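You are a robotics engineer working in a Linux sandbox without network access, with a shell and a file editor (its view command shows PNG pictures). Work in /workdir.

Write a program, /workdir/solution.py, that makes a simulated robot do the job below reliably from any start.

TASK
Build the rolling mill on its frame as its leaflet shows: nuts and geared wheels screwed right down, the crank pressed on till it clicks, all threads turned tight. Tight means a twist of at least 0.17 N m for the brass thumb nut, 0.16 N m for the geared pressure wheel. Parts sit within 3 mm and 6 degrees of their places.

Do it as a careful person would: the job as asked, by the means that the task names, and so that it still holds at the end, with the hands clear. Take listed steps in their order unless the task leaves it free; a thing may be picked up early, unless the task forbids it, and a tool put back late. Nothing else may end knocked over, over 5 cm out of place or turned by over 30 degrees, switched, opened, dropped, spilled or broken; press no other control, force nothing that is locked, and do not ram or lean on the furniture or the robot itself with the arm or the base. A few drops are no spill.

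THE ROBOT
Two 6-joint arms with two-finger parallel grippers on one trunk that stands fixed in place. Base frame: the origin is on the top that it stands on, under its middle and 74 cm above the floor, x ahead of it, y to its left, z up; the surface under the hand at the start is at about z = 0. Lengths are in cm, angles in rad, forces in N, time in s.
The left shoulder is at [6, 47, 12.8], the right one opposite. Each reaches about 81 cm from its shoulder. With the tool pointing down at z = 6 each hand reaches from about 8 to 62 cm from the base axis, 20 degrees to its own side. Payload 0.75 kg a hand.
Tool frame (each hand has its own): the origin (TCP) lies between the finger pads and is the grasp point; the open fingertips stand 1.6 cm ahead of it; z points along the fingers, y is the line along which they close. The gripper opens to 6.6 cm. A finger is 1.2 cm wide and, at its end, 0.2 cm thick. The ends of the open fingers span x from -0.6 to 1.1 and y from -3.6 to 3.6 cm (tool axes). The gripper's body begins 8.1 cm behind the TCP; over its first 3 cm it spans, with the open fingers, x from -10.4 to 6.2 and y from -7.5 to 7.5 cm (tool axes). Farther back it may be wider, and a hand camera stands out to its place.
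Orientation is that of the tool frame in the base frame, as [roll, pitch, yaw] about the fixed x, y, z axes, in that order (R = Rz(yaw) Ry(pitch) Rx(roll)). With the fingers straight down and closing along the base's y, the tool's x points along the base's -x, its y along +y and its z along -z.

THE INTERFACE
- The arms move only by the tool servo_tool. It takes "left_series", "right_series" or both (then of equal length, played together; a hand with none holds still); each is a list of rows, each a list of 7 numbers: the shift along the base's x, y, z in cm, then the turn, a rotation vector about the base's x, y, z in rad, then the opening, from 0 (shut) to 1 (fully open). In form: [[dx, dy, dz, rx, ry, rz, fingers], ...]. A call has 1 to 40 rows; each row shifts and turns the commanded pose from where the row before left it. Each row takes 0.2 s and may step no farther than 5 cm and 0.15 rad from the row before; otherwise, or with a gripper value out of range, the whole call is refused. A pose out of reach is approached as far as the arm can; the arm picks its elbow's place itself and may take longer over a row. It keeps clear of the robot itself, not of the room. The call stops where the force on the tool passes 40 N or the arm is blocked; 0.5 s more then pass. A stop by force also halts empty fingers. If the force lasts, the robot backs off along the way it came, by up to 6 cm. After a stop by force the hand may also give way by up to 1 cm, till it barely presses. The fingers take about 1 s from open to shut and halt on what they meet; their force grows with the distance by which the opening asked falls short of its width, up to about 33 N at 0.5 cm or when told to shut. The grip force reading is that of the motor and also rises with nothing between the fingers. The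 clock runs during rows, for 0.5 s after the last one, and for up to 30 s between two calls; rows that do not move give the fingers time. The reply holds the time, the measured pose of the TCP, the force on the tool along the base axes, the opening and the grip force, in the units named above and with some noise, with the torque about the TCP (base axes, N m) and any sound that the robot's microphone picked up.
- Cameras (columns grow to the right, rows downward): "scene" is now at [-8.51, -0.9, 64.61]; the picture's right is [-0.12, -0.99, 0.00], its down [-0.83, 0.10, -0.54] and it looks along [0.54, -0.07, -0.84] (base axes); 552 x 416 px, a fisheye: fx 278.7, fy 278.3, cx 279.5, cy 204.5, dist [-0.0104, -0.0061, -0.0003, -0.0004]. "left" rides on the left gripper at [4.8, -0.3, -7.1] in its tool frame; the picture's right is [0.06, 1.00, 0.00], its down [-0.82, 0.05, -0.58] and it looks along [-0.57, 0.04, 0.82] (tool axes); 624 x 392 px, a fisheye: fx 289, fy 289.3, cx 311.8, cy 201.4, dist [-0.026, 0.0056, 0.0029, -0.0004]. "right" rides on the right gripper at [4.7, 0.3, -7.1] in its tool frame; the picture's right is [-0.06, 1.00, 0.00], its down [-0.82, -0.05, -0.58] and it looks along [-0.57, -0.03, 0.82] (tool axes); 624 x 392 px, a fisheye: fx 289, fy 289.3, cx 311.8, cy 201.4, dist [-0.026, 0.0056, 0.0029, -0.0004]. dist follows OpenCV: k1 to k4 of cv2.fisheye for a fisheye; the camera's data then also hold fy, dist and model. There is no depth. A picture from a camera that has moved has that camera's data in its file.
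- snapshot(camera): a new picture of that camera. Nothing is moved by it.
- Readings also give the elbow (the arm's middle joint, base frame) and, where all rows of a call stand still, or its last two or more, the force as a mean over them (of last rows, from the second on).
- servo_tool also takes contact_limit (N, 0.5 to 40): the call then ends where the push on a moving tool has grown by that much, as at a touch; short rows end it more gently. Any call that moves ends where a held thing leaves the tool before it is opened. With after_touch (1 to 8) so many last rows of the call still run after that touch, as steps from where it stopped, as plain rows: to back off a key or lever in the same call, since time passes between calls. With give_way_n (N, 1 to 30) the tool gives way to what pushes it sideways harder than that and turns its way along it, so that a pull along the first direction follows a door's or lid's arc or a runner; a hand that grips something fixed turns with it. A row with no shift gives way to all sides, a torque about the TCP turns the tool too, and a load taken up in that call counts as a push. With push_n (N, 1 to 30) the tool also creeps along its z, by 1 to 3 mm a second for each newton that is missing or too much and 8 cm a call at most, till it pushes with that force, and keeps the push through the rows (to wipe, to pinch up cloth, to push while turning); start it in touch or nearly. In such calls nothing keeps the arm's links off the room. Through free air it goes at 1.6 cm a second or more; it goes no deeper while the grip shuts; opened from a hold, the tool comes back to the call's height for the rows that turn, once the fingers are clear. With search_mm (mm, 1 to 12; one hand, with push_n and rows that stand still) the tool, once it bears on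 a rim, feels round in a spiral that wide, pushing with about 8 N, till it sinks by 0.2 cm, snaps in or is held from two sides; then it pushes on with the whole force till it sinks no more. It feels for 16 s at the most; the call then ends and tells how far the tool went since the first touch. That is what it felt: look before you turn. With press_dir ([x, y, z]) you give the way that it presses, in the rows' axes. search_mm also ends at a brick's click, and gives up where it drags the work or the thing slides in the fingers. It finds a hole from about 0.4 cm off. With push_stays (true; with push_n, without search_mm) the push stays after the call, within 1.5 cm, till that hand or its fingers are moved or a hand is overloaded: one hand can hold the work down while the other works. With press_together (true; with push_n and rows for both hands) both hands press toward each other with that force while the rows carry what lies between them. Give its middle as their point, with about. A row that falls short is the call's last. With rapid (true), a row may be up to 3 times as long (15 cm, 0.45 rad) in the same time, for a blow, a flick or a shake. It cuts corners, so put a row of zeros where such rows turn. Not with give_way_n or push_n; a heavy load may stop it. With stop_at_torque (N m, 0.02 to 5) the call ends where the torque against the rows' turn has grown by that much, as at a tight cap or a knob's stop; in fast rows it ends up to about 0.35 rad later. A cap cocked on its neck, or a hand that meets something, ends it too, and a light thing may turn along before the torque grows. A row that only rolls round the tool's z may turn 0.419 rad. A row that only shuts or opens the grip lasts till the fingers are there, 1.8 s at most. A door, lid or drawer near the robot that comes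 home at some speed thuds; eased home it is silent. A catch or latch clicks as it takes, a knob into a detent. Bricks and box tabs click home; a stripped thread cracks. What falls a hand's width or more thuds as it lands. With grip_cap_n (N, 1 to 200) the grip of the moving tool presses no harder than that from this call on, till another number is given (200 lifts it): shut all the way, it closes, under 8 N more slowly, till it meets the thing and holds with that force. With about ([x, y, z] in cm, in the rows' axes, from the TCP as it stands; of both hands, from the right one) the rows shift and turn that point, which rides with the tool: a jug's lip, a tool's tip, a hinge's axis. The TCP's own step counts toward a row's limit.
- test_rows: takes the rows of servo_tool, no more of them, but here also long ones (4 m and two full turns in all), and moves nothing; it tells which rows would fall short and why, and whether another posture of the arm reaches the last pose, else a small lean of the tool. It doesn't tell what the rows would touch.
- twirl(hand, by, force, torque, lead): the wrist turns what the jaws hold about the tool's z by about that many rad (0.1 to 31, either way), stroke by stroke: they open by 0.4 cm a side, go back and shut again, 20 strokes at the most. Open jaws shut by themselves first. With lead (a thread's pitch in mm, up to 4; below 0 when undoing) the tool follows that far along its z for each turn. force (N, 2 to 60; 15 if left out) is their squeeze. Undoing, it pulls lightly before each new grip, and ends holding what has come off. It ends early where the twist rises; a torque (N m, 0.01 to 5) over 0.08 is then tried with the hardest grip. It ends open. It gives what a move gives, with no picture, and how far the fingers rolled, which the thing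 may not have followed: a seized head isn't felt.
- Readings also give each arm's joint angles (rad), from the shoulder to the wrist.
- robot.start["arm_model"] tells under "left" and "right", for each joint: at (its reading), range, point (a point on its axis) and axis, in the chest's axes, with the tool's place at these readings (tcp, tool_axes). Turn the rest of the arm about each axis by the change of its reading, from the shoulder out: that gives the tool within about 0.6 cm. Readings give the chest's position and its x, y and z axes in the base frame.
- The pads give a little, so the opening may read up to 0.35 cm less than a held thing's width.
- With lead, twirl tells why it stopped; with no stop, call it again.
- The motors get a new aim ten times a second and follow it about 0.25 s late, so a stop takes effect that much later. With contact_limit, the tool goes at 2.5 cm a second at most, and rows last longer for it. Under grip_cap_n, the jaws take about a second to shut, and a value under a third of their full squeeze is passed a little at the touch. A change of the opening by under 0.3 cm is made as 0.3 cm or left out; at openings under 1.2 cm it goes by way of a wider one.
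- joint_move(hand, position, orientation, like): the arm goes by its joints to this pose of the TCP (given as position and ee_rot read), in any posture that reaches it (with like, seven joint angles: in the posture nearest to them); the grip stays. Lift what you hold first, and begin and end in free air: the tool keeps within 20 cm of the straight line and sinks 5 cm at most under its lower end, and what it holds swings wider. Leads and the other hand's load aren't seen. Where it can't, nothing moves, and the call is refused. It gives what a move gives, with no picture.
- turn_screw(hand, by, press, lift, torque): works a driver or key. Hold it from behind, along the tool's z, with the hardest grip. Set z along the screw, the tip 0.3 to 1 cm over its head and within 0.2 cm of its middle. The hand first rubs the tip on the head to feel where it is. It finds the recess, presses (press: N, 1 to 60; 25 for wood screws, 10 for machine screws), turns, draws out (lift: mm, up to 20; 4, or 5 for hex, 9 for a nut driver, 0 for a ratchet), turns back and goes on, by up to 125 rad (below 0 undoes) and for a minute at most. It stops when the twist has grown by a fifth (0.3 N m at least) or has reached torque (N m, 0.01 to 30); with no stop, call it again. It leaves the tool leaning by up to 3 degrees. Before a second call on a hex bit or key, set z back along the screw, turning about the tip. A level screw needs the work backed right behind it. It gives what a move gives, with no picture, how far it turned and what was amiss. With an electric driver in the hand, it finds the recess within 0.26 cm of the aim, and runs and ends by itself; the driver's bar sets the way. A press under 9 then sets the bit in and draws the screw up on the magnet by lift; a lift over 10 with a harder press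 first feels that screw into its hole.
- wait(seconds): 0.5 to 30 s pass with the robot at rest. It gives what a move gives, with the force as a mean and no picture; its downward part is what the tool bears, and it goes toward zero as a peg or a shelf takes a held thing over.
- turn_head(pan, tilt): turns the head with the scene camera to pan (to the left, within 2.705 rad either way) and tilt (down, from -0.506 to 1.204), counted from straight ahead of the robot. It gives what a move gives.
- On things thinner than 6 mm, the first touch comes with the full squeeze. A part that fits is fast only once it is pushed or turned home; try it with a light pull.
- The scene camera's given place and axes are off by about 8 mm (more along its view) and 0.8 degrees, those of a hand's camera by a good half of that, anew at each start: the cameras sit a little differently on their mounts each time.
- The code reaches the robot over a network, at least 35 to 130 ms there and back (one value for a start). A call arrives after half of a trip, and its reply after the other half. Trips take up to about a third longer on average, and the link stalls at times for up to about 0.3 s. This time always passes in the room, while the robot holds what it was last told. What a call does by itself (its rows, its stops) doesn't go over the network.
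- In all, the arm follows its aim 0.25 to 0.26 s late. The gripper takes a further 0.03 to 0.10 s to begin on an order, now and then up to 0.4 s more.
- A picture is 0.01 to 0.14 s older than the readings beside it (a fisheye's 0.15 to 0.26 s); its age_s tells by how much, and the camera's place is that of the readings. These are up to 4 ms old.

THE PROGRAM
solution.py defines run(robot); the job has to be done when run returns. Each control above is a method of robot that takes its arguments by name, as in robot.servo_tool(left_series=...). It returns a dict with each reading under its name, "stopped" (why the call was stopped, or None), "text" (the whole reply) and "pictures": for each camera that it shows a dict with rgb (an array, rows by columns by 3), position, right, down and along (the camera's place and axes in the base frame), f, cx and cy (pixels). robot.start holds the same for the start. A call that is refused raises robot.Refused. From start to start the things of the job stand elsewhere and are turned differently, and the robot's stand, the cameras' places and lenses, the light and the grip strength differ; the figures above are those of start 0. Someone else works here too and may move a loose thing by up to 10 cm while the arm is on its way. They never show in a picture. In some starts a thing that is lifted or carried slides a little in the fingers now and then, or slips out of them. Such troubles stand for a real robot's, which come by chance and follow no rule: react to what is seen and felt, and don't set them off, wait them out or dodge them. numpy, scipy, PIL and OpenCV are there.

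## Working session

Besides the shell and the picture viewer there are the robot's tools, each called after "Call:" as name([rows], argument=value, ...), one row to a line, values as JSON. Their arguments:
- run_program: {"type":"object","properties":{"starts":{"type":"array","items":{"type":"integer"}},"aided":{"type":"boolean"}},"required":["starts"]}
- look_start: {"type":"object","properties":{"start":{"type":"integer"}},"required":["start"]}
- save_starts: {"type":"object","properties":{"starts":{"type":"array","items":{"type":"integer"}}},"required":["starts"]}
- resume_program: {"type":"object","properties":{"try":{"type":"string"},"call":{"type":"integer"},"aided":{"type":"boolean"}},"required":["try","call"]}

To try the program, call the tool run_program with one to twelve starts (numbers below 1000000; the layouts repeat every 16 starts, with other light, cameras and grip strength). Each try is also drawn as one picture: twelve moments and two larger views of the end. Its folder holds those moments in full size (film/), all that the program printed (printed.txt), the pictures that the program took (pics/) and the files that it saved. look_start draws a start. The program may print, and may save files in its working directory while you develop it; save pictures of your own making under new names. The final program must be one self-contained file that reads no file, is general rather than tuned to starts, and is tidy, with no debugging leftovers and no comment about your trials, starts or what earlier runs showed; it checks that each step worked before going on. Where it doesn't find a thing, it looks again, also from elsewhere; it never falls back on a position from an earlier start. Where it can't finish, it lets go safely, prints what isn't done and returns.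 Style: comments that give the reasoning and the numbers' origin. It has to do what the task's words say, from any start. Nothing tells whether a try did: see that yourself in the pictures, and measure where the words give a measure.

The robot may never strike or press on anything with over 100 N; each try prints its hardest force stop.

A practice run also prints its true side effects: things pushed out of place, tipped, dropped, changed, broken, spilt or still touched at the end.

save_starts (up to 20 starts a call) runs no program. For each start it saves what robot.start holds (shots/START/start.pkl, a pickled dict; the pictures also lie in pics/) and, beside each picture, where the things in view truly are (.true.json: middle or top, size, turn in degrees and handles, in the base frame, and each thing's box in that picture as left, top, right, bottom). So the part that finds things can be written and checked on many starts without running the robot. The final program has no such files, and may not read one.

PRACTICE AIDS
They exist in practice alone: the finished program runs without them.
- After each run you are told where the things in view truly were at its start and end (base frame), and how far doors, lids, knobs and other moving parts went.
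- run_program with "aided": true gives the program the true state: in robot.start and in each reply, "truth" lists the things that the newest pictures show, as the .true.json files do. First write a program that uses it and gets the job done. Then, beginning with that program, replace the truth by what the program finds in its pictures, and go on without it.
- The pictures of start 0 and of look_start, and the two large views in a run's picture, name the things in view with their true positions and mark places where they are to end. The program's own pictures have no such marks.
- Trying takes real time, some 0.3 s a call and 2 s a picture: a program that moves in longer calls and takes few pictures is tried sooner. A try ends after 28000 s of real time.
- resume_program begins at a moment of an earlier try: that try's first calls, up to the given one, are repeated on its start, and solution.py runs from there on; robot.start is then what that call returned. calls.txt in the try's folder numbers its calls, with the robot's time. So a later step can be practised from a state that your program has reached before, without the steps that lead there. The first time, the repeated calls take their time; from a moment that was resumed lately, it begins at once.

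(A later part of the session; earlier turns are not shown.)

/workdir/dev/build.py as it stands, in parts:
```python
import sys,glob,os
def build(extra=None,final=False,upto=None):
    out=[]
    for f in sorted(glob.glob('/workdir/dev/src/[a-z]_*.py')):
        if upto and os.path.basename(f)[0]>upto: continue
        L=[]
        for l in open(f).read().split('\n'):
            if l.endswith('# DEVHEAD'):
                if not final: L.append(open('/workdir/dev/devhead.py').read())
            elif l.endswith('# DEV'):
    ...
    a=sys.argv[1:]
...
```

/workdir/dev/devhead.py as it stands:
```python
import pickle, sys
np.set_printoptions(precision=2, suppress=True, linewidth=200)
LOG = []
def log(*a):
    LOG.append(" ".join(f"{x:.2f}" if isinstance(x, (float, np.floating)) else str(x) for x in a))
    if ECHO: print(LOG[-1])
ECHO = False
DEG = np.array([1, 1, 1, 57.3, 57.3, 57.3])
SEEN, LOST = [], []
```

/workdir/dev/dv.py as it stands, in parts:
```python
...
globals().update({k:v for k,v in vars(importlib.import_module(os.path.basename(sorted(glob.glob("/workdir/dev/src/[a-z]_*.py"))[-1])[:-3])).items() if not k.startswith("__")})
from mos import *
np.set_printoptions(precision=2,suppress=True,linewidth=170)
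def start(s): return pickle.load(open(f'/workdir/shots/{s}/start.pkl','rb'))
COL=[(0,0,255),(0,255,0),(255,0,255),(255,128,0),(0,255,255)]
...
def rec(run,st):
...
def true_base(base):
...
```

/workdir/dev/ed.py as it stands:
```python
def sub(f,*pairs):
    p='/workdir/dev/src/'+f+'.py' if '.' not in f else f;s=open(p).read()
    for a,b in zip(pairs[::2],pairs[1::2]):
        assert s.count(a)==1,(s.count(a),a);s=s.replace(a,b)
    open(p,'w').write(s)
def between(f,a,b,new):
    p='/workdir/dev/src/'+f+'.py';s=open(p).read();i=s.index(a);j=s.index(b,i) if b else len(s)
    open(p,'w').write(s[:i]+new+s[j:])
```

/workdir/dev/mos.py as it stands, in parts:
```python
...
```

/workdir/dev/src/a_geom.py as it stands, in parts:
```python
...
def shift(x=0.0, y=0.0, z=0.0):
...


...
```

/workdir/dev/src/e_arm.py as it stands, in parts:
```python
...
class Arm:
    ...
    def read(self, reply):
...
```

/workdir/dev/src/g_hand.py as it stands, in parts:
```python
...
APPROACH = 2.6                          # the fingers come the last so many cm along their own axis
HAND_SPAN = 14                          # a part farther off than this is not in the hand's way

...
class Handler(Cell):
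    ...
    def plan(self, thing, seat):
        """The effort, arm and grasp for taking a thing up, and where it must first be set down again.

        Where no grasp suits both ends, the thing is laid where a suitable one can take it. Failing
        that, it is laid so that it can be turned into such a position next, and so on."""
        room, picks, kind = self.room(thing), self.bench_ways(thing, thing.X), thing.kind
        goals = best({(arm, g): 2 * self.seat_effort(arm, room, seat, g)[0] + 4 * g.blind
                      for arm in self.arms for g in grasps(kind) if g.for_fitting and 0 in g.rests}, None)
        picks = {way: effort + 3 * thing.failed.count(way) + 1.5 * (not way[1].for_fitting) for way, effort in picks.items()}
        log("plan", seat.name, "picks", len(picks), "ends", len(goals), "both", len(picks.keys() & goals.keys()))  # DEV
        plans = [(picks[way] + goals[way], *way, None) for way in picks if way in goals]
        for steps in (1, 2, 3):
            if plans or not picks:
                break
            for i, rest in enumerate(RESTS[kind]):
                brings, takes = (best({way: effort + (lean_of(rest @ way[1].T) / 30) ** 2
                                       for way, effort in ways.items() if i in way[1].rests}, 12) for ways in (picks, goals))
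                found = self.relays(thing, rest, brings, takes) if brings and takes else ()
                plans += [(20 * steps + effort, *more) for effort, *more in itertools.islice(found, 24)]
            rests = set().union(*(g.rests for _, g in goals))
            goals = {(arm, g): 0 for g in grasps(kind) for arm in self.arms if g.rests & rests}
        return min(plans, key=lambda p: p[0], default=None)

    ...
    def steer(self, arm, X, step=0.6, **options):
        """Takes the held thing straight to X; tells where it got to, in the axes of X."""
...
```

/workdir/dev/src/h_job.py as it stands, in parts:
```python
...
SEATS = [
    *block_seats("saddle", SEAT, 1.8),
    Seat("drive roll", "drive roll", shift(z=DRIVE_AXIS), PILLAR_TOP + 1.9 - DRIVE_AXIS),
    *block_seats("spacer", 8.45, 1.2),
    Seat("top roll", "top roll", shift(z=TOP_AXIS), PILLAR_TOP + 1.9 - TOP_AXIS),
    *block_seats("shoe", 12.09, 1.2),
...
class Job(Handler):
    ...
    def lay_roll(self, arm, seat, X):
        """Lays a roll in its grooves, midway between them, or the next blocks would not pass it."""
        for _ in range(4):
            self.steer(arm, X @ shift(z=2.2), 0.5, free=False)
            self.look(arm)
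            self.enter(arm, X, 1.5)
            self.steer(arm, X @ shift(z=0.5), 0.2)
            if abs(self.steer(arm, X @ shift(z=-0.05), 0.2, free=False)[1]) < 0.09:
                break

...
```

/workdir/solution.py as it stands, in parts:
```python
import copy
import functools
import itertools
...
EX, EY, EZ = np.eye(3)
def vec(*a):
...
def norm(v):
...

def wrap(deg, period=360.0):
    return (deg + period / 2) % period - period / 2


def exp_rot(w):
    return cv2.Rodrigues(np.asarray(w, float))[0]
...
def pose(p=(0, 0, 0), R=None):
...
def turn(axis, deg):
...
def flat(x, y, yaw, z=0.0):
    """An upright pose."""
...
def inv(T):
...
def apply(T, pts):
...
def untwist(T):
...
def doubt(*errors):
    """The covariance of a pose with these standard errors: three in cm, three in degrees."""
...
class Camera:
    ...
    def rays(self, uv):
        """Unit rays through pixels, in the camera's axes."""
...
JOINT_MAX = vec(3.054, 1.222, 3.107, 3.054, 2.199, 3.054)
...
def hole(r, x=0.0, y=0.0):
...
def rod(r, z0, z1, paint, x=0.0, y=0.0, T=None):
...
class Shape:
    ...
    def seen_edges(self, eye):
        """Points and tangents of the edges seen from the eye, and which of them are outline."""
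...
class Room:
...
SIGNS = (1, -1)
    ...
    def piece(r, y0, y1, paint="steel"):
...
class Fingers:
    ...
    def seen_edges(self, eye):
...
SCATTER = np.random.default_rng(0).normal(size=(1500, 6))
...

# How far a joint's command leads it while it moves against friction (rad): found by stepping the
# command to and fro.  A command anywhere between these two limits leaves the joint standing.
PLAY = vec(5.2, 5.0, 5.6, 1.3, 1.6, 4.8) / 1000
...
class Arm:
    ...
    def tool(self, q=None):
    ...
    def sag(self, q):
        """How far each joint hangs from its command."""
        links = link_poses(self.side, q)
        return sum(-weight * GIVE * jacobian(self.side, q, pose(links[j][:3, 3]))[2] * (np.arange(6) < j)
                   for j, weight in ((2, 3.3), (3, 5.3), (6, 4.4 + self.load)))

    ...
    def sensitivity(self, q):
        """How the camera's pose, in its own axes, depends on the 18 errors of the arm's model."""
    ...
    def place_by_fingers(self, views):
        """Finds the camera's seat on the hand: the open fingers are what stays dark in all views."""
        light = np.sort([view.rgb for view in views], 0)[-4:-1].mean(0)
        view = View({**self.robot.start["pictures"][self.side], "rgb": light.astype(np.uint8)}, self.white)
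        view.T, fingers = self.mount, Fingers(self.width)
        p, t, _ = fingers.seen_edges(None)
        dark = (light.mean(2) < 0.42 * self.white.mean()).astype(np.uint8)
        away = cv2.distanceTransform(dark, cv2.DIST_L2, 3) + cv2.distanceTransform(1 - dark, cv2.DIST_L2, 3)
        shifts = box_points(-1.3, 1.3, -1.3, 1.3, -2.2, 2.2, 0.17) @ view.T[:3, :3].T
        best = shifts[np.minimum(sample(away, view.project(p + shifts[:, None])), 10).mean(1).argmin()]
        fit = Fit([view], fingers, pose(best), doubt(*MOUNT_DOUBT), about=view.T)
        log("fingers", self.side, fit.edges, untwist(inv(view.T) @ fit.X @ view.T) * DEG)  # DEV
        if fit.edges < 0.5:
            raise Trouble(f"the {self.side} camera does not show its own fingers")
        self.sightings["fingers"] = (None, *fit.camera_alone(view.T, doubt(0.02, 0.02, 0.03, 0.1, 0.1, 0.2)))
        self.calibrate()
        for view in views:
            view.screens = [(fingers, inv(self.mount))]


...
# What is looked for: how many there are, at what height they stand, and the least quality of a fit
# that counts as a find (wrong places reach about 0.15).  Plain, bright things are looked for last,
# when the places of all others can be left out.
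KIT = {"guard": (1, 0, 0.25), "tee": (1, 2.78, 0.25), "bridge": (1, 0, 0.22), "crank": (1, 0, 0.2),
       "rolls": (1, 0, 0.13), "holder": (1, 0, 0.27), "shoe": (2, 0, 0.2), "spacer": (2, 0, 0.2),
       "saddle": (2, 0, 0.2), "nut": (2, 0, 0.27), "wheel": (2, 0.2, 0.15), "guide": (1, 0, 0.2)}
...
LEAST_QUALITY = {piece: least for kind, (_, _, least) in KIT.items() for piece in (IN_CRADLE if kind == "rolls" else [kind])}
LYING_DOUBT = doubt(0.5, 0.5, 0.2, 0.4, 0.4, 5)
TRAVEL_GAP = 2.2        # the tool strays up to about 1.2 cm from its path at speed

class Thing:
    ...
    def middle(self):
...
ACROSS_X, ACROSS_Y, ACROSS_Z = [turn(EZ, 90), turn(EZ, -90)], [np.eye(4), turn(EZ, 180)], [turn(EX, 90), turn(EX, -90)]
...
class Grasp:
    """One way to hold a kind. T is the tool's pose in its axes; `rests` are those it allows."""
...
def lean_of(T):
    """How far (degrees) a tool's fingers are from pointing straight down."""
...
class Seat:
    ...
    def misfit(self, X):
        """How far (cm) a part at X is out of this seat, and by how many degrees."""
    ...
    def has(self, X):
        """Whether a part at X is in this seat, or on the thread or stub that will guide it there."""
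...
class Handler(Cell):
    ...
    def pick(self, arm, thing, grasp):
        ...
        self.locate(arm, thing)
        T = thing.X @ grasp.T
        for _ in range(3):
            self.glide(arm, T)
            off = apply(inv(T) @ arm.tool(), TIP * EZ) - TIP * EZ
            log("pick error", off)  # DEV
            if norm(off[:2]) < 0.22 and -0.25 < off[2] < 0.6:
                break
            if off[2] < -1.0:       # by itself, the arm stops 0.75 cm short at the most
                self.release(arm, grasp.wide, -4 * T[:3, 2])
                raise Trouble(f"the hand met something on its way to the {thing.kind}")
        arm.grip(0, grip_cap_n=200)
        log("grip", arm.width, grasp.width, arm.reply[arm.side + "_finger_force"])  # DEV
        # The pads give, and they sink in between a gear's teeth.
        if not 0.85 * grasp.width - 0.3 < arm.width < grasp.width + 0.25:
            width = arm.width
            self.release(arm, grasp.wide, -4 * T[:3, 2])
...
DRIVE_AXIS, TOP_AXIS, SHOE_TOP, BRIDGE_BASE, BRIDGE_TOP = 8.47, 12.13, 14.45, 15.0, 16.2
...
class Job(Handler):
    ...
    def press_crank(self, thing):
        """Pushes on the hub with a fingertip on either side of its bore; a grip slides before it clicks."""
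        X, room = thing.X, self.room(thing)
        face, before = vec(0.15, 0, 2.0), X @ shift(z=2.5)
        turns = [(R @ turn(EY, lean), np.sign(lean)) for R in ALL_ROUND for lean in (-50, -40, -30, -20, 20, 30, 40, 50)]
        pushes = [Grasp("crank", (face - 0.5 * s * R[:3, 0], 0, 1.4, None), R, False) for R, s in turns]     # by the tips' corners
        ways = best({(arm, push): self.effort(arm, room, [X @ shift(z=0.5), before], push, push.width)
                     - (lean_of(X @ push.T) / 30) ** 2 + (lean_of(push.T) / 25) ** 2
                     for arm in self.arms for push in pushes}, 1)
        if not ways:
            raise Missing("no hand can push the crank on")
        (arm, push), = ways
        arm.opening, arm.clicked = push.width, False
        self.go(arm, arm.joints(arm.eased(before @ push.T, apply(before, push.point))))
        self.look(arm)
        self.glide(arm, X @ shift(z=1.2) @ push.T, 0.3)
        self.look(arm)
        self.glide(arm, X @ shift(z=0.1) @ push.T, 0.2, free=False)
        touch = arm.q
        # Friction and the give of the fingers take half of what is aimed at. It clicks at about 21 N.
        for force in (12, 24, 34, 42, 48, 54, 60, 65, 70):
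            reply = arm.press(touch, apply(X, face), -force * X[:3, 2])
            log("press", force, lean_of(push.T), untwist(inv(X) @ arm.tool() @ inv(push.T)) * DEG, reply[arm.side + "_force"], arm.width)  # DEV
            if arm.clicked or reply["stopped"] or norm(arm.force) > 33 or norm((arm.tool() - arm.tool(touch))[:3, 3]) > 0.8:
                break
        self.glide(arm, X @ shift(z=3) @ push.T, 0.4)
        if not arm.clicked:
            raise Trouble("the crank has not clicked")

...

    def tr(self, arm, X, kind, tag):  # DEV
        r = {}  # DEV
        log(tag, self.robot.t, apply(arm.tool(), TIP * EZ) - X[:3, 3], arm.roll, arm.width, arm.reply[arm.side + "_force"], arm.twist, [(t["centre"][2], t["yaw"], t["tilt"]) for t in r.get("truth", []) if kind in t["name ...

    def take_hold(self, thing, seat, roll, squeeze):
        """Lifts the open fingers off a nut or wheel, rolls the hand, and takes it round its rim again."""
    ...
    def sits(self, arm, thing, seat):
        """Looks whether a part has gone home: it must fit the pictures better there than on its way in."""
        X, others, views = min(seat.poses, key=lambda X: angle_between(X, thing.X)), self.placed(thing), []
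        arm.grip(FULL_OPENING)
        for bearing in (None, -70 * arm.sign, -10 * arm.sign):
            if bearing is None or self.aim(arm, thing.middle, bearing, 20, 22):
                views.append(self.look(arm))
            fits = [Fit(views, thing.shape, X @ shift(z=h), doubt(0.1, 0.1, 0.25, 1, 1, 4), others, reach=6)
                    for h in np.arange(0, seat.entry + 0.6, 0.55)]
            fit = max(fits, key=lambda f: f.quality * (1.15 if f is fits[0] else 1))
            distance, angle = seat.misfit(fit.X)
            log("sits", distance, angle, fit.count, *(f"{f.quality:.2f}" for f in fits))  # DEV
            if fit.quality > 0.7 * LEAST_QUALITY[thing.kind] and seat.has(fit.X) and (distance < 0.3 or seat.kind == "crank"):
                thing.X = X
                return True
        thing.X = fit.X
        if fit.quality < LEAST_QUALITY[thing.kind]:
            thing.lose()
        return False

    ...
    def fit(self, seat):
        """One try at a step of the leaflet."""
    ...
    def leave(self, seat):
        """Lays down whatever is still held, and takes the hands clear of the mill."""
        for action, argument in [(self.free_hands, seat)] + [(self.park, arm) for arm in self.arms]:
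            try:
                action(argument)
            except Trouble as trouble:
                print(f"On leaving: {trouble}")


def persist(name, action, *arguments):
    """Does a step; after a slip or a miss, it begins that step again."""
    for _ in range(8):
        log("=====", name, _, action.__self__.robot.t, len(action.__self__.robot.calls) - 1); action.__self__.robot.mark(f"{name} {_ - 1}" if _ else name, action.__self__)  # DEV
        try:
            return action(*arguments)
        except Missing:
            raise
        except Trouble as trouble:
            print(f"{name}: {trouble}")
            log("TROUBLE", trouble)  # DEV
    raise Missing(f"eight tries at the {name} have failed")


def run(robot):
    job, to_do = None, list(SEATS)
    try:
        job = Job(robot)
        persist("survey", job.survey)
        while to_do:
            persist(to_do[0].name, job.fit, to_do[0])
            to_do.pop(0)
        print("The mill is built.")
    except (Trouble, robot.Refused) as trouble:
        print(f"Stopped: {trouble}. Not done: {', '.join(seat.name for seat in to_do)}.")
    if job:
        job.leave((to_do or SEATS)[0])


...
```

```bash
cd /workdir/dev; cat > e42.py <<'E'
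from ed import *
sub('g_hand','''            if plans or not picks:
                break
''','''            if not picks or any(effort < AWKWARD or steps > 1 for effort, *_ in plans):
                break
''','(20 * steps + effort, *more)','(RELAY_EFFORT * steps + effort, *more)',
'''        Where no grasp suits both ends, the thing''','''        Where no grasp suits both ends well, the thing''',
'''HAND_SPAN = 14 ''','''AWKWARD, RELAY_EFFORT = 15, 10          # efforts: a plain reach is about 1, a leant one at full stretch 15
HAND_SPAN = 14 ''')
sub('h_job','''            if abs(self.steer(arm, X @ shift(z=-0.05), 0.2, free=False)[1]) < 0.09:
''','''            _, along, high = self.steer(arm, X @ shift(z=-0.05), 0.2, free=False)
            if abs(along) < 0.09 and high < 0.7:
''')
E
python e42.py; grep -h -B1 "^sits" /workdir/runs/02[78]*/log.txt | head -0; python - <<'E'
import glob,re
o=[]
for f in sorted(glob.glob('/workdir/runs/02[678]_start*/log.txt')):
    L=[l for l in open(f).read().split('\n') if l.startswith(('steer','sits','====='))];name=''
    for a,b in zip(L,L[1:]):
        if a.startswith('====='): name=a
        if 'roll' in name and a.startswith('steer') and b.startswith('sits'):
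            v=list(map(float,re.findall(r'-?\d+\.\d*',a)));o.append(f"{v[2]:.2f}")
print(' '.join(o))
E
sed -n '40,$p' src/a_geom.py; sed -n '1,/^class Shape/p' src/b_shape.py
```

```text
0.02 0.03 0.02 0.02 0.13 0.08 0.37 -0.00 0.10 0.04 0.10 0.03 0.29 0.19 0.46 0.01 0.14 0.12 0.55 0.21 0.06 0.05 0.10 0.29 0.24 -0.02 0.13 0.02 0.31 0.24 0.09 0.17 0.04 0.06 0.16 0.04 0.16 1.01 -0.03 0.11 0.05 0.06 0.19 0.08 -0.02


def pose(p=(0, 0, 0), R=None):
    T = np.eye(4)
    T[:3, 3] = p
    if R is not None:
        T[:3, :3] = R[:3, :3]
    return T


def shift(x=0.0, y=0.0, z=0.0):
    return pose((x, y, z))


def turn(axis, deg):
    return pose(R=exp_rot(unit(axis) * math.radians(deg)))


def flat(x, y, yaw, z=0.0):
    """An upright pose."""
    return shift(x, y, z) @ turn(EZ, yaw)


def inv(T):
    return pose(-T[:3, :3].T @ T[:3, 3], T[:3, :3].T)


def apply(T, pts):
    return np.asarray(pts, float) @ T[:3, :3].T + T[:3, 3]


def yaw_of(T):
    return math.degrees(math.atan2(T[1, 0] - T[0, 1], T[0, 0] + T[1, 1]))


def tilt_of(T):
    return math.degrees(math.acos(np.clip(T[2, 2], -1, 1)))


def angle_between(A, B):
    return math.degrees(norm(log_rot(A[:3, :3] @ B[:3, :3].T)))


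def twist(d):
    return pose(d[:3], exp_rot(d[3:]))


def untwist(T):
    return np.concatenate([T[:3, 3], log_rot(T)])


def adjoint(T):
    """Takes a small twist in the axes of T to the same twist in the axes that T is given in."""
    R = T[:3, :3]
    return np.block([[R, np.cross(T[:3, 3], R.T).T], [0 * R, R]])


def doubt(*errors):
    """The covariance of a pose with these standard errors: three in cm, three in degrees."""
    return np.diag(np.concatenate([errors[:3], np.radians(errors[3:])]) ** 2)


def blend(A, B, s):
    R = exp_rot(s * log_rot(B[:3, :3] @ A[:3, :3].T)) @ A[:3, :3]
    return pose(A[:3, 3] + s * (B[:3, 3] - A[:3, 3]), R)


DOWN = pose(R=np.diag([-1.0, 1.0, -1.0]))   # fingers down, closing along y, camera on the -x side


class Camera:
    """A fisheye picture with its lens and its pose T (columns: right, down, along, position)."""

    def __init__(self, picture):
        self.rgb = np.ascontiguousarray(picture["rgb"])
        self.h, self.w = self.rgb.shape[:2]
        self.f = vec(picture["f"], picture.get("fy", picture["f"]))
        self.c = vec(picture["cx"], picture["cy"])
        self.k = np.array(picture["dist"], float)
        u, _, vt = np.linalg.svd(np.array([picture["right"], picture["down"], picture["along"]]).T)
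        self.T = pose(picture["position"], u @ vt)

    def _bend(self, theta):
        t, k = theta * theta, self.k
        return 1 + t * (k[0] + t * (k[1] + t * (k[2] + t * k[3])))

    def to_pixels(self, pc):
        """Pixels of points given in the camera's axes."""
        r = np.hypot(pc[..., 0], pc[..., 1]) + 1e-9
        theta = np.arctan2(r, pc[..., 2])
        return pc[..., :2] * (theta * self._bend(np.minimum(theta, 1.5)) / r)[..., None] * self.f + self.c

    def project(self, pts):
        return self.to_pixels((np.asarray(pts, float) - self.T[:3, 3]) @ self.T[:3, :3])

    def rays(self, uv):
        """Unit rays through pixels, in the camera's axes."""
        m = (np.asarray(uv, float) - self.c) / self.f
        d = np.hypot(m[..., 0], m[..., 1]) + 1e-9
        theta = d
        for _ in range(5):
            theta = d / self._bend(theta)
        return np.concatenate([m * (np.sin(theta) / d)[..., None], np.cos(theta)[..., None]], -1)

    def on_plane(self, uv, z=0.0):
        """Where the rays through pixels meet the level plane at height z."""
        d = self.rays(uv) @ self.T[:3, :3].T
        return self.T[:3, 3] + d * ((z - self.T[2, 3]) / np.minimum(d[..., 2], -1e-3))[..., None]


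# ------------------------------------------------------------------------------------------------
# Arm kinematics.  The link lengths are those of robot.start["arm_model"] with all joints at zero.
# ------------------------------------------------------------------------------------------------
SHOULDER = {"left": vec(6, 47, 12.8), "right": vec(6, -47, 12.8)}
ROLL_JOINTS = (0, 3, 5)                      # waist, forearm and hand; the other three bend
ROLL_SIGN = {"left": -1.0, "right": 1.0}     # the left arm's roll joints count the other way
UPPER_ARM, FOREARM, HAND = vec(5.955, 0, 30.0), 30.0, 19.98
JOINT_MIN = vec(-3.054, -1.815, 0.035, -3.054, -1.833, -3.054)
JOINT_MAX = vec(3.054, 1.222, 3.107, 3.054, 2.199, 3.054)


def link_poses(side, q):
    """The pose of each of the six joints, and last that of the tool, for one or many postures."""
    q, T, out = np.asarray(q, float), np.eye(4), []
    for j, step in enumerate((SHOULDER[side], 0 * EZ, UPPER_ARM, FOREARM * EZ, 0 * EZ, 0 * EZ)):
        a, b, angle = (0, 1, ROLL_SIGN[side] * q[..., j]) if j in ROLL_JOINTS else (2, 0, q[..., j])
        L = np.tile(pose(step), q.shape[:-1] + (1, 1))
        L[..., a, a] = L[..., b, b] = np.cos(angle)
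        L[..., b, a], L[..., a, b] = np.sin(angle), -np.sin(angle)
        T = T @ L
        out.append(T)
    return out + [T @ shift(z=HAND)]


def forward(side, q):
    return link_poses(side, q)[-1]


def jacobian(side, q, about):
    """The shift (cm) and turn (rad) of the pose `about`, in its axes, for each rad of each joint."""
    links = inv(about) @ np.array(link_poses(side, q)[:6])
    axes = np.array([ROLL_SIGN[side] * L[:3, 2] if j in ROLL_JOINTS else L[:3, 1] for j, L in enumerate(links)])
    return np.vstack([np.cross(links[:, :3, 3], axes).T, axes.T])


def inverse(side, T):
    """Joint angles for a tool pose, elbow up and wrist bent down; None if it is out of reach."""
    s = ROLL_SIGN[side]
    w = T[:3, 3] - HAND * T[:3, 2] - SHOULDER[side]
    upper, lean = math.hypot(UPPER_ARM[0], UPPER_ARM[2]), math.atan2(UPPER_ARM[0], UPPER_ARM[2])
    cos_bend = (w @ w - upper ** 2 - FOREARM ** 2) / (2 * upper * FOREARM)
    if abs(cos_bend) >= 1:
        return None
    bend, bearing = math.acos(cos_bend), math.atan2(w[1], w[0])
    q1 = (math.atan2(math.hypot(w[0], w[1]), w[2]) - lean
          - math.atan2(FOREARM * math.sin(bend), upper + FOREARM * cos_bend))
    q2 = bend + lean
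    W = (exp_rot(EZ * bearing) @ exp_rot(EY * (q1 + q2))).T @ T[:3, :3]
    return vec(s * bearing, q1, q2, s * math.atan2(W[1, 2], W[0, 2]),
               math.acos(np.clip(W[2, 2], -1, 1)), s * math.atan2(W[2, 1], -W[2, 0]))



exec(open('/workdir/dev/devhead.py').read()); ECHO = True  # DEVHEAD
from a_geom import *  # DEV
# ------------------------------------------------------------------------------------------------
# Shapes: every thing is a union of prisms, from which its visible edges and faces are worked out.
# ------------------------------------------------------------------------------------------------
class Prism:
    """A polygon (anticlockwise, with clockwise holes) drawn out from z0 to z1, placed at T."""

    def __init__(self, loops, z0, z1, paint, T=None):
        self.loops = [np.array(loop, float) for loop in loops]
        self.paint, self.T = paint, np.eye(4) if T is None else T
        self.back = inv(self.T)
        self.a = np.vstack(self.loops)
        self.b = np.vstack([np.roll(loop, -1, 0) for loop in self.loops])
        self.lo, self.hi = np.append(self.a.min(0), z0), np.append(self.a.max(0), z1)
        self.is_box = len(self.a) == 4 and np.allclose(np.prod(self.b - self.a, 1), 0)
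        radii = np.hypot(*(self.loops[0] - self.loops[0].mean(0)).T)
        self.is_round = len(radii) > 4 and radii.min() > 0.85 * radii.max()

    def _covers(self, p):
        x, y, a, b = p[:, :1], p[:, 1:2], self.a, self.b
        run = (b[:, 0] - a[:, 0]) / (b[:, 1] - a[:, 1] + 1e-12)
        return (((a[:, 1] > y) != (b[:, 1] > y)) & (x < a[:, 0] + (y - a[:, 1]) * run)).sum(1) % 2 == 1

    def holds(self, pts):
        p = apply(self.back, pts)
        inside = ((p > self.lo) & (p < self.hi)).all(1)
        if not self.is_box and inside.any():
            inside[inside] = self._covers(p[inside])
        return inside

    def hides(self, pts, eye):
        """Which of the lines from pts to the eye pass through the prism."""
        p = apply(self.back, pts)
        d = apply(self.back, eye) - p + 1e-9
        t_lo, t_hi = (self.lo - p) / d, (self.hi - p) / d
        t0 = np.maximum(np.minimum(t_lo, t_hi).max(1), 0)
        t1 = np.minimum(np.maximum(t_lo, t_hi).min(1), 1)
        hit = t0 < t1
        if not self.is_box and hit.any():
            s = p[hit, :2] + d[hit, :2] * t0[hit, None]
            r = d[hit, :2] * (t1 - t0)[hit, None]
            e, wx, wy = self.b - self.a, self.a[:, 0] - s[:, :1], self.a[:, 1] - s[:, 1:]
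            det = r[:, :1] * e[:, 1] - r[:, 1:] * e[:, 0] + 1e-15
            u, v = (wx * e[:, 1] - wy * e[:, 0]) / det, (wx * r[:, 1:] - wy * r[:, :1]) / det
            hit[hit] = ((u >= 0) & (u <= 1) & (v >= 0) & (v <= 1)).any(1) | self._covers(s)
        return hit

    def edges(self, gap):
        """Points along the edges, as rows of (point, tangent, one face's normal, the other's)."""
        rows, (z0, z1) = [], (self.lo[2], self.hi[2])
        for loop in self.loops:
            side = np.roll(loop, -1, 0) - loop
            length = np.hypot(*side.T)
            along = np.column_stack([side / length[:, None], 0 * length])
            out, ends = np.cross(along, EZ), np.cumsum(length)
            for s in spread(0, ends[-1], gap):
                i = int(np.searchsorted(ends, s))
                xy = loop[i] + along[i, :2] * (s - ends[i] + length[i])
                rows += [((*xy, z0), along[i], out[i], -EZ), ((*xy, z1), along[i], out[i], EZ)]
            for i, xy in enumerate(loop if len(loop) < 40 else []):     # a gear's teeth blur together
                rows += [((*xy, z), EZ, out[i - 1], out[i]) for z in spread(z0, z1, gap)]
        rows = np.array(rows) @ self.T[:3, :3].T
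        rows[:, 0] += self.T[:3, 3]
        return rows

    def skin(self, gap):
        """Points over the faces, as rows of (point, normal)."""
        grid = np.array([(x, y) for x in spread(self.lo[0], self.hi[0], gap)
                         for y in spread(self.lo[1], self.hi[1], gap)])
        rows = [((*xy, z), n) for xy in grid[self._covers(grid)]
                for z, n in ((self.lo[2], -EZ), (self.hi[2], EZ))]
        length = np.hypot(*(self.b - self.a).T)
        ends = np.cumsum(length)
        for s in spread(0, ends[-1], gap):
            i = int(np.searchsorted(ends, s))
            t = (self.b[i] - self.a[i]) / length[i]
            rows += [((*(self.b[i] - t * (ends[i] - s)), z), (t[1], -t[0], 0))
                     for z in spread(self.lo[2], self.hi[2], gap)]
        rows = np.array(rows) @ self.T[:3, :3].T
        rows[:, 0] += self.T[:3, 3]
        return rows


def spread(a, b, gap):
    n = max(1, round((b - a) / gap))
    return a + (np.arange(n) + 0.5) * (b - a) / n


def rect(x0, x1, y0, y1):
    (x0, x1), (y0, y1) = sorted((x0, x1)), sorted((y0, y1))
    return [(x0, y0), (x1, y0), (x1, y1), (x0, y1)]


def arc(r, x, y, a0, a1, n):
    return [(x + r * math.cos(a), y + r * math.sin(a)) for a in np.radians(np.linspace(a0, a1, n))]


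def ring(r, x=0.0, y=0.0):
    return arc(r, x, y, 0, 360, 25 if r > 0.5 else 17)[:-1]


def hole(r, x=0.0, y=0.0):
    return ring(r, x, y)[::-1]


def box(x0, x1, y0, y1, z0, z1, paint):
    return Prism([rect(x0, x1, y0, y1)], z0, z1, paint)


def rod(r, z0, z1, paint, x=0.0, y=0.0, T=None):
    return Prism([ring(r, x, y)], z0, z1, paint, T)


class Shape:
```

```bash
cd /workdir/dev; cat > e43.py <<'E'
from ed import *
sub('a_geom','import copy\n','''"""Builds the rolling mill on its frame, in the order of its leaflet.

The parts fit with under a millimetre of play, while the arms' readings are off by several
millimetres and degrees.  So everything is steered by the hand cameras: the known shapes of the kit
are fitted to the edges in their pictures.  The frame, which is screwed to the bench, serves as the
reference; one picture that shows both it and the held part tells how the two are lined up.

Each step fetches a part, offers it to its seat, feels it in, screws or presses it home where that
is called for, and looks whether it sits.  After a slip or a miss the part is looked for again and
the step begins anew.
"""
import copy
''','''def wrap(deg, period=360.0):
    return (deg + period / 2) % period - period / 2


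''','','''def flat(x, y, yaw, z=0.0):
    """An upright pose."""
    return shift(x, y, z) @ turn(EZ, yaw)''','''def flat(x, y, yaw):
    """An upright pose on the bench."""
    return shift(x, y) @ turn(EZ, yaw)''','''
    def on_plane(self, uv, z=0.0):
        """Where the rays through pixels meet the level plane at height z."""
        d = self.rays(uv) @ self.T[:3, :3].T
        return self.T[:3, 3] + d * ((z - self.T[2, 3]) / np.minimum(d[..., 2], -1e-3))[..., None]
''','')
sub('/workdir/dev/dv.py','from mos import *\n','from mos import *\ndef wrap(deg,period=360.0): return (deg+period/2)%period-period/2\n')
sub('f_cell','that counts as a find (wrong places reach about 0.15).  Plain,','that counts as a find (about half of a perfect view\'s).  Plain,',
 'TRAVEL_GAP = 2.2        # the tool strays up to about 1.2 cm from its path at speed','TRAVEL_GAP = 2.2        # the soft arm may be a good centimetre off its path; one more to spare')
sub('e_arm','''# How far a joint's command leads it while it moves against friction (rad): found by stepping the
# command to and fro.  A command anywhere between these two limits leaves the joint standing.''',
'''# How far a joint's command leads it while it moves (rad): its friction over its stiffness, which is
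# half of its measured dead band.  A command anywhere inside that band leaves the joint standing.''',
'''        """How far each joint hangs from its command."""''','''        """How far each joint hangs from its command, under the weights (N) of elbow, wrist and hand."""''')
sub('g_hand','# by itself, the arm stops 0.75 cm short at the most','# more than friction alone can hold the arm back')
sub('h_job','''        # Friction and the give of the fingers take half of what is aimed at. It clicks at about 21 N.''',
'''        # A push fit needs up to 24 N; friction and the fingers' give take half of what is aimed at.''',
'''    def tr(self, arm, X, kind, tag):  # DEV
''','''    def tr(self, arm, X, kind, tag):  # DEV
''','''< 3])  # DEV

''','''< 3])  # DEV
''','for _ in range(8):\n        log("====="','for _ in range(10):\n        log("====="','eight tries','ten tries',
'''    except (Trouble, robot.Refused) as trouble:
''','''    except Exception as trouble:        # whatever it was, the hands still have to let go and leave
''','''            except Trouble as trouble:
                print(f"On leaving''','''            except (Trouble, self.robot.Refused) as trouble:
                print(f"On leaving''')
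E
python e43.py; python build.py final; cat > lint.py <<'E'
import ast,collections,re,builtins,symtable
s=open('/workdir/solution.py').read();t=ast.parse(s)
words=collections.Counter([n.id for n in ast.walk(t) if isinstance(n,ast.Name) and isinstance(n.ctx,ast.Load)]+[n.attr for n in ast.walk(t) if isinstance(n,ast.Attribute) and isinstance(n.ctx,ast.Load)])
print('unused defs',[n.name for n in ast.walk(t) if isinstance(n,(ast.FunctionDef,ast.ClassDef)) and not words[n.name] and n.name!='__init__'])
print('unused attrs',{n.attr for n in ast.walk(t) if isinstance(n,ast.Attribute) and isinstance(n.ctx,ast.Store) and not words[n.attr]})
top=symtable.symtable(s,'s','exec');G={x.get_name() for x in top.get_symbols() if x.is_assigned() or x.is_imported()}
print('unused globals',[g for g in G if not words[g]])
def walk(tb):
    for x in tb.get_symbols():
        if x.is_global() and x.get_name() not in G and not hasattr(builtins,x.get_name()): print('UNDEFINED',x.get_name(),tb.get_name())
    for c in tb.get_children(): walk(c)
walk(top)
for f in ast.walk(t):
    if isinstance(f,ast.FunctionDef):
        L={n.id for n in ast.walk(f) if isinstance(n,ast.Name) and isinstance(n.ctx,ast.Load)}
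        u=({n.id for n in ast.walk(f) if isinstance(n,ast.Name) and isinstance(n.ctx,ast.Store)}|{a.arg for a in f.args.args})-L-{'_','self'}
        if u: print('unused in',f.name,u)
print('long',[(i+1,len(l)) for i,l in enumerate(s.split('\n')) if len(l)>120])
print(re.findall(r'DEV|log\(|truth|pickle|open\(',s))
E
python lint.py
```

```text
2160 lines
unused defs []
unused attrs set()
unused globals ['_']
unused in seen_edges {'eye'}
unused in place_by_fingers {'t'}
unused in lay_roll {'seat'}
unused in set_on {'seat'}
unused in sits {'angle'}
long [(448, 122), (513, 123), (572, 126), (896, 122), (915, 121), (940, 150), (975, 124), (1015, 131), (1036, 121), (1208, 122), (1278, 122), (1288, 125), (1384, 122), (1449, 121), (1492, 125), (1544, 131), (1552, 137), (1578, 125), (1582, 125), (1677, 121), (1695, 132), (1706, 125), (1713, 125), (1793, 123), (1871, 130), (1872, 122), (1892, 129), (1977, 121), (1978, 131), (1995, 124), (2061, 126)]
['log(', 'truth', 'open(', 'open(']
```

```bash
cd /workdir/dev; awk 'length>120{print FILENAME": "$0}' src/*.py | grep -v "# DEV" | sed 's/^src\///'; grep -n "log(\|truth\|open(" /workdir/solution.py | cut -c1-120
```

```text
c_models.py:     lands = [piece(1.74, *span) for span in ((-0.48, 2.78), (-1.1, -0.73), (-1.62, -1.3), (-2.15, -1.79), (-2.78, -2.27))]
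c_models.py:     "holder": Shape([Prism([rect(-2.7, 2.7, -9.5, 9.5), hole(0.55, 0, 7), hole(0.55, 0, -7)], 0, 2.78, "wood")], gap=0.25),
c_models.py:         for s, outer, back in itertools.product(SIGNS, (0, 1), (0, 0.6, 1.2, 1.9, 2.6, 3.4, 4.2, 5, 5.8, 6.6, 7.6, 8.6, 9.6)):
d_fit.py:     fits = [Fit([view], SHAPES["frame"], X, doubt(2, 2, 1, 1, 1, 8)) for X, _ in best_apart(poses, score * shown, 3, 1.5)]
d_fit.py:         cell = np.clip(view.project(point + 1.5 * np.vstack([np.eye(3), -np.eye(3)])) / 4, 0, vec(*mask.shape[::-1]) - 1)
d_fit.py:         for span, step, yaws, slack in ((2.1 if large else 1.5, 0.6, np.arange(0, period, 12 if large else 15), 3), (0.5, 0.2, (-8, -4, 0, 4, 8), 1)):
e_arm.py:                      + box_points(-10.4, -5.5, -2.3, 2.3, -9.4, -9.4, 1.3) + box_points(-10.4, -5.5, -2.3, 2.3, -14.5, -12))
e_arm.py:         self.width, self.force, self.torque = (reply[f"{self.side}_{name}"] for name in ("gripper_width", "force", "wrist_torque"))
e_arm.py:         return min((q - JOINT_MIN).min() - 0.05, (JOINT_MAX - q).min() - 0.05, q[2] - 0.42, q[4] - 0.25, 2.1 - abs(q[3]))
e_arm.py:                 H, told = (np.eye(18)[12:], self.mount) if q is None else (self.sensitivity(q), self.tool(q) @ self.mount)
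f_cell.py: ROBOT_FEET = [rod(6.5, 0, 8, None, -2, 0), rod(5, 0, 70, None, -3.5, 0)] + [rod(10, 0, 9, None, 6, s * 47) for s in SIGNS]
f_cell.py: LEAST_QUALITY = {piece: least for kind, (_, _, least) in KIT.items() for piece in (IN_CRADLE if kind == "rolls" else [kind])}
f_cell.py:         vias = np.array([q for q in [*vias, *(arm.raised(ends.mean(0), 12) + 0.3 * SCATTER[:40])] if arm.slack(q) > -0.1])
f_cell.py:         on_bench = (apply(inv(self.base), spots)[:, 0] > -8) & (spots[:, 0] < np.where(np.abs(spots[:, 1]) < 21, 20, 34))
f_cell.py:                 twice = any(norm(t.X[:2, 3] - fit.X[:2, 3]) < 2.2 for t in self.things if t.kind == kind and t.X is not None)
f_cell.py:                          (0.87, Fit(pictures, thing.shape, seek(near[:3], kind, X, cover, about, 2)[0], cover / 4, others, about))]
f_cell.py:         found = {fit: share * fit.evidence for weight, fit in fits if (share := weight * trust(fit)) * fit.quality > LEAST_QUALITY[kind]}
g_hand.py:     "guide": [((-0.3, 0, 9.1), 0.9, 4.78, ACROSS_Y), ((0, 0, 4.6), 0.6, 2.36, ACROSS_Y), ((0, 0, 4.6), 0.6, 2.18, ACROSS_X)],
g_hand.py:     "wheel": [((0, 0, 5.15), 1.1, 5.66, ALL_ROUND), ((0, 0, 4.9), 0.3, 5.66, ACROSS_Y), ((0, 0, 2.8), 0.5, 0.96, ALL_ROUND)],
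g_hand.py:         return ease / 3 + 0.1 / (slack + 0.05) + 3 * stretch + 0.15 / gap + 0.03 * postures[0][5] ** 2 + (lean / 30) ** 2
g_hand.py:         return min(((self.effort(arm, room, [X @ shift(z=seat.drop), X @ shift(z=seat.entry + 0.7)], grasp, grasp.loose, leeway), X)
g_hand.py:         picks = {way: effort + 3 * thing.failed.count(way) + 1.5 * (not way[1].for_fitting) for way, effort in picks.items()}
g_hand.py:                                        for way, effort in ways.items() if i in way[1].rests}, 12) for ways in (picks, goals))
g_hand.py:         off = untwist(inv(arm.tool() @ shift(z=1)) @ T @ shift(z=1)) * (1, 0, 1, 0, 1, 0)      # the pads take out the rest
h_job.py:     *(Seat(f"{side} nut", "nut", shift(-s * STUD_X, s * HOUSING_Y, BRIDGE_TOP), STUD_TOP - BRIDGE_TOP, 0.6) for side, s in SIDES),
h_job.py:     *(Seat(f"{side} wheel", "wheel", shift(0, s * HOUSING_Y, SHOE_TOP), BRIDGE_TOP - SHOE_TOP, 1.3) for side, s in SIDES),
h_job.py:             askew = thing.kind in THREADED and (lean_of(thing.hold) > 6 or norm(apply(thing.hold, thing.grasp.point)[:2]) > 0.35)
h_job.py:         turns = [(R @ turn(EY, lean), np.sign(lean)) for R in ALL_ROUND for lean in (-50, -40, -30, -20, 20, 30, 40, 50)]
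h_job.py:         pushes = [Grasp("crank", (face - 0.5 * s * R[:3, 0], 0, 1.4, None), R, False) for R, s in turns]     # by the tips' corners
h_job.py:             if arm.clicked or reply["stopped"] or norm(arm.force) > 33 or norm((arm.tool() - arm.tool(touch))[:3, 3]) > 0.8:
h_job.py:             if fit.quality > 0.7 * LEAST_QUALITY[thing.kind] and seat.has(fit.X) and (distance < 0.3 or seat.kind == "crank"):
661:            c = np.log(self.soft / self.white.astype(np.float32) + np.float32(0.04))
985:# How far the readings may be from the truth: the arm's foot, its joints' zeros, the camera's seat.
1377:        def is_open(i, j):
1393:            blocked = next((leg for leg in zip(way, way[1:]) if not is_open(*sorted(leg))), None)
```

```bash
cd /workdir/dev; cp /workdir/solution.py /tmp/before.py; cat > e44.py <<'E'
from ed import *
def brk(f,*items):
    for a,b,n in items: sub(f,a+' '+b,a+'\n'+' '*n+b)
brk('c_models',('lands = [piece(1.74, *span)','for span',13),('hole(0.55, 0, -7)], 0, 2.78, "wood")],','gap=0.25)',20),('itertools.product(SIGNS, (0, 1),','(0, 0.6, 1.2',48))
brk('d_fit',('doubt(2, 2, 1, 1, 1, 8))','for X, _',12),('-np.eye(3)])) / 4,','0, vec(',23),('12 if large else 15), 3),','(0.5, 0.2',40))
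brk('e_arm',('-9.4, -9.4, 1.3)','+ box_points',21),('(reply[f"{self.side}_{name}"]','for name',47),('(JOINT_MAX - q).min() - 0.05,','q[2] - 0.42',19))
sub('e_arm','H, told = (np.eye(18)[12:], self.mount) if q is None else (self.sensitivity(q), self.tool(q) @ self.mount)','H, told = ((np.eye(18)[12:], self.mount) if q is None\n                           else (self.sensitivity(q), self.tool(q) @ self.mount))',
 'p, t, _ = fingers.seen_edges(None)','p, _, _ = fingers.seen_edges(None)','may be from the truth:','may be off:')
sub('f_cell','ROBOT_FEET = [rod(6.5, 0, 8, None, -2, 0), rod(5, 0, 70, None, -3.5, 0)] + [rod(10, 0, 9, None, 6, s * 47) for s in SIGNS]','ROBOT_FEET = ([rod(6.5, 0, 8, None, -2, 0), rod(5, 0, 70, None, -3.5, 0)]\n              + [rod(10, 0, 9, None, 6, s * 47) for s in SIGNS])',
 'on_bench = (apply(inv(self.base), spots)[:, 0] > -8) & (spots[:, 0] < np.where(np.abs(spots[:, 1]) < 21, 20, 34))','on_bench = ((apply(inv(self.base), spots)[:, 0] > -8)\n                    & (spots[:, 0] < np.where(np.abs(spots[:, 1]) < 21, 20, 34)))')
brk('f_cell',('(_, _, least) in KIT.items()','for piece',17),('0.3 * SCATTER[:40])]','if arm.slack',25),('fit.X[:2, 3]) < 2.2','for t in',28),('cover, about, 2)[0],','cover / 4',36),('for weight, fit in fits','if (share',17))
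brk('g_hand',('0.6, 2.36, ACROSS_Y),','((0, 0, 4.6), 0.6, 2.18',14),('0.3, 5.66, ACROSS_Y),','((0, 0, 2.8)',14),('X @ shift(z=seat.entry + 0.7)],','grasp, grasp.loose',33),('(not way[1].for_fitting)','for way, effort',17),('if i in way[1].rests}, 12)','for ways',33))
sub('g_hand','return ease / 3 + 0.1 / (slack + 0.05) + 3 * stretch + 0.15 / gap + 0.03 * postures[0][5] ** 2 + (lean / 30) ** 2','return (ease / 3 + 0.1 / (slack + 0.05) + 3 * stretch + 0.15 / gap\n                + 0.03 * postures[0][5] ** 2 + (lean / 30) ** 2)',
 '        off = untwist(inv(arm.tool() @ shift(z=1)) @ T @ shift(z=1)) * (1, 0, 1, 0, 1, 0)      # the pads take out the rest','        # Of the hand\'s error, only what lies in the pads\' plane stays; they square up the rest.\n        off = untwist(inv(arm.tool() @ shift(z=1)) @ T @ shift(z=1)) * (1, 0, 1, 0, 1, 0)')
brk('h_job',('STUD_TOP - BRIDGE_TOP, 0.6)','for side',6),('BRIDGE_TOP - SHOE_TOP, 1.3)','for side',6),('(lean_of(thing.hold) > 6','or norm',48),('np.sign(lean))','for R in',17))
sub('h_job','        pushes = [Grasp("crank", (face - 0.5 * s * R[:3, 0], 0, 1.4, None), R, False) for R, s in turns]     # by the tips\' corners','        # Leant fingers touch with the corners of their tips, 0.5 cm off the middle.\n        pushes = [Grasp("crank", (face - 0.5 * s * R[:3, 0], 0, 1.4, None), R, False) for R, s in turns]',
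 'if arm.clicked or reply["stopped"] or norm(arm.force) > 33 or norm((arm.tool() - arm.tool(touch))[:3, 3]) > 0.8:','if (arm.clicked or reply["stopped"] or norm(arm.force) > 33\n                    or norm((arm.tool() - arm.tool(touch))[:3, 3]) > 0.8):',
 'if fit.quality > 0.7 * LEAST_QUALITY[thing.kind] and seat.has(fit.X) and (distance < 0.3 or seat.kind == "crank"):','if (fit.quality > 0.7 * LEAST_QUALITY[thing.kind] and seat.has(fit.X)\n                    and (seat.misfit(fit.X)[0] < 0.3 or seat.kind == "crank")):     # the crank is yet to be pressed',
 '            distance, angle = seat.misfit(fit.X)\n','            distance, angle = seat.misfit(fit.X)  # DEV\n')
E
python e44.py; python build.py final; python lint.py; python - <<'E'
import ast,difflib
a,b=(ast.unparse(ast.parse(open(f).read())).split('\n') for f in('/tmp/before.py','/workdir/solution.py'))
print('\n'.join(l[:170] for l in difflib.unified_diff(a,b,n=0,lineterm='')))
E
cp /workdir/solution.py final_v1.py; cd /tmp && python -c "import runpy;g=runpy.run_path('/workdir/solution.py');print(len(g['SEATS']))"
```

```text
2190 lines
unused defs []
unused attrs set()
unused globals ['_']
unused in seen_edges {'eye'}
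unused in lay_roll {'seat'}
unused in set_on {'seat'}
long []
['log(', 'open(', 'open(']
--- 
+++ 
@@ -1037 +1037 @@
-        p, t, _ = fingers.seen_edges(None)
+        p, _, _ = fingers.seen_edges(None)
@@ -1731,2 +1731 @@
-            distance, angle = seat.misfit(fit.X)
-            if fit.quality > 0.7 * LEAST_QUALITY[thing.kind] and seat.has(fit.X) and (distance < 0.3 or seat.kind == 'crank'):
+            if fit.quality > 0.7 * LEAST_QUALITY[thing.kind] and seat.has(fit.X) and (seat.misfit(fit.X)[0] < 0.3 or seat.kind == 'crank'):
17
```

```bash
cd /workdir/dev; cat > t60.py <<'E'
from dv import *
import re
for st in (4,5,12,13,15,19,20,21):
    d=rec(28,st);B=true_base(d['state']['base']);o=[]
    for k in (11,12,13,14):
        seat=SEATS[k];i0=d['marks'][SEATS[k+1].name][0]-2;y=[]
        for n,kw,r in d['calls'][i0:]:
            if n=='snapshot': y+=[t['yaw'] for t in r.get('truth',[]) if seat.kind in t['name'] and norm(apply(B,vec(*t['centre']))[:2]-seat.X[:2,3])<1]
        o.append(f"{y[0]:.0f}>{y[-1]:.0f}")
    L=open(f'/workdir/runs/028_start{st}/log.txt').read().split('\n');L=[l for l in L if l.startswith(('tight','spun','sits'))]
    tw=lambda l:re.findall(r'\] (-?[\d.]+) \[\]',l)[0][-3:]
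    print(st,*o,'|',' ; '.join(' '.join(tw(x) for x in L[i-4:i] if x.startswith('tight')) for i,l in enumerate(L) if l.startswith('sits') and L[i-1].startswith('tight')))
E
python t60.py; grep -h "heard" /workdir/runs/028*/log.txt | grep -o "heard: .*" | cut -c1-60 | sort | uniq -c
```

```text
4 -12>-12 -57>-57 25>25 -83>-83 | .30 .27 .36 .38 ; .24 .30 .36 .38 ; .38 .38 .31 .44 ; .37 .39
5 169>169 107>108 107>107 13>13 | .27 .39 ; .33 .34 .48 ; .33 .37 .37 .58 ; .29 .34 .35 .40
12 -88>-88 40>40 46>46 -81>-81 | .24 .30 .31 .40 ; .27 .33 .34 .40 ; .30 .35 .32 .40 ; .29 .32 .34 .38
13 -179>-179 103>103 28>28 66>66 | .31 .36 .37 .43 ; .28 .34 .39 .43 ; .25 .32 .34 .38 ; .34 .24 .38 .48
15 -33>-33 16>16 -84>-84 -35>-35 | .20 .34 .34 .40 ; .40 .35 .35 .43 ; .38 .38 .36 .48 ; .35 .35 .36 .43
19 86>86 89>89 139>139 77>77 | .34 .33 .37 .42 ; .23 .28 .32 .38 ; .35 .36 .35 .44 ; .32 .34 .37 .48
20 -18>-18 -10>-10 27>27 -86>-86 | .34 .34 .37 .38 ; .06 .25 .31 .38 ; .38 .40 ; .39
21 30>30 101>101 77>77 -5>-5 | .31 .33 .32 .41 ; .27 .35 .37 .43 ; .26 .32 .35 .50 ; .33 .36 .35 .39
      8 heard: snap
```

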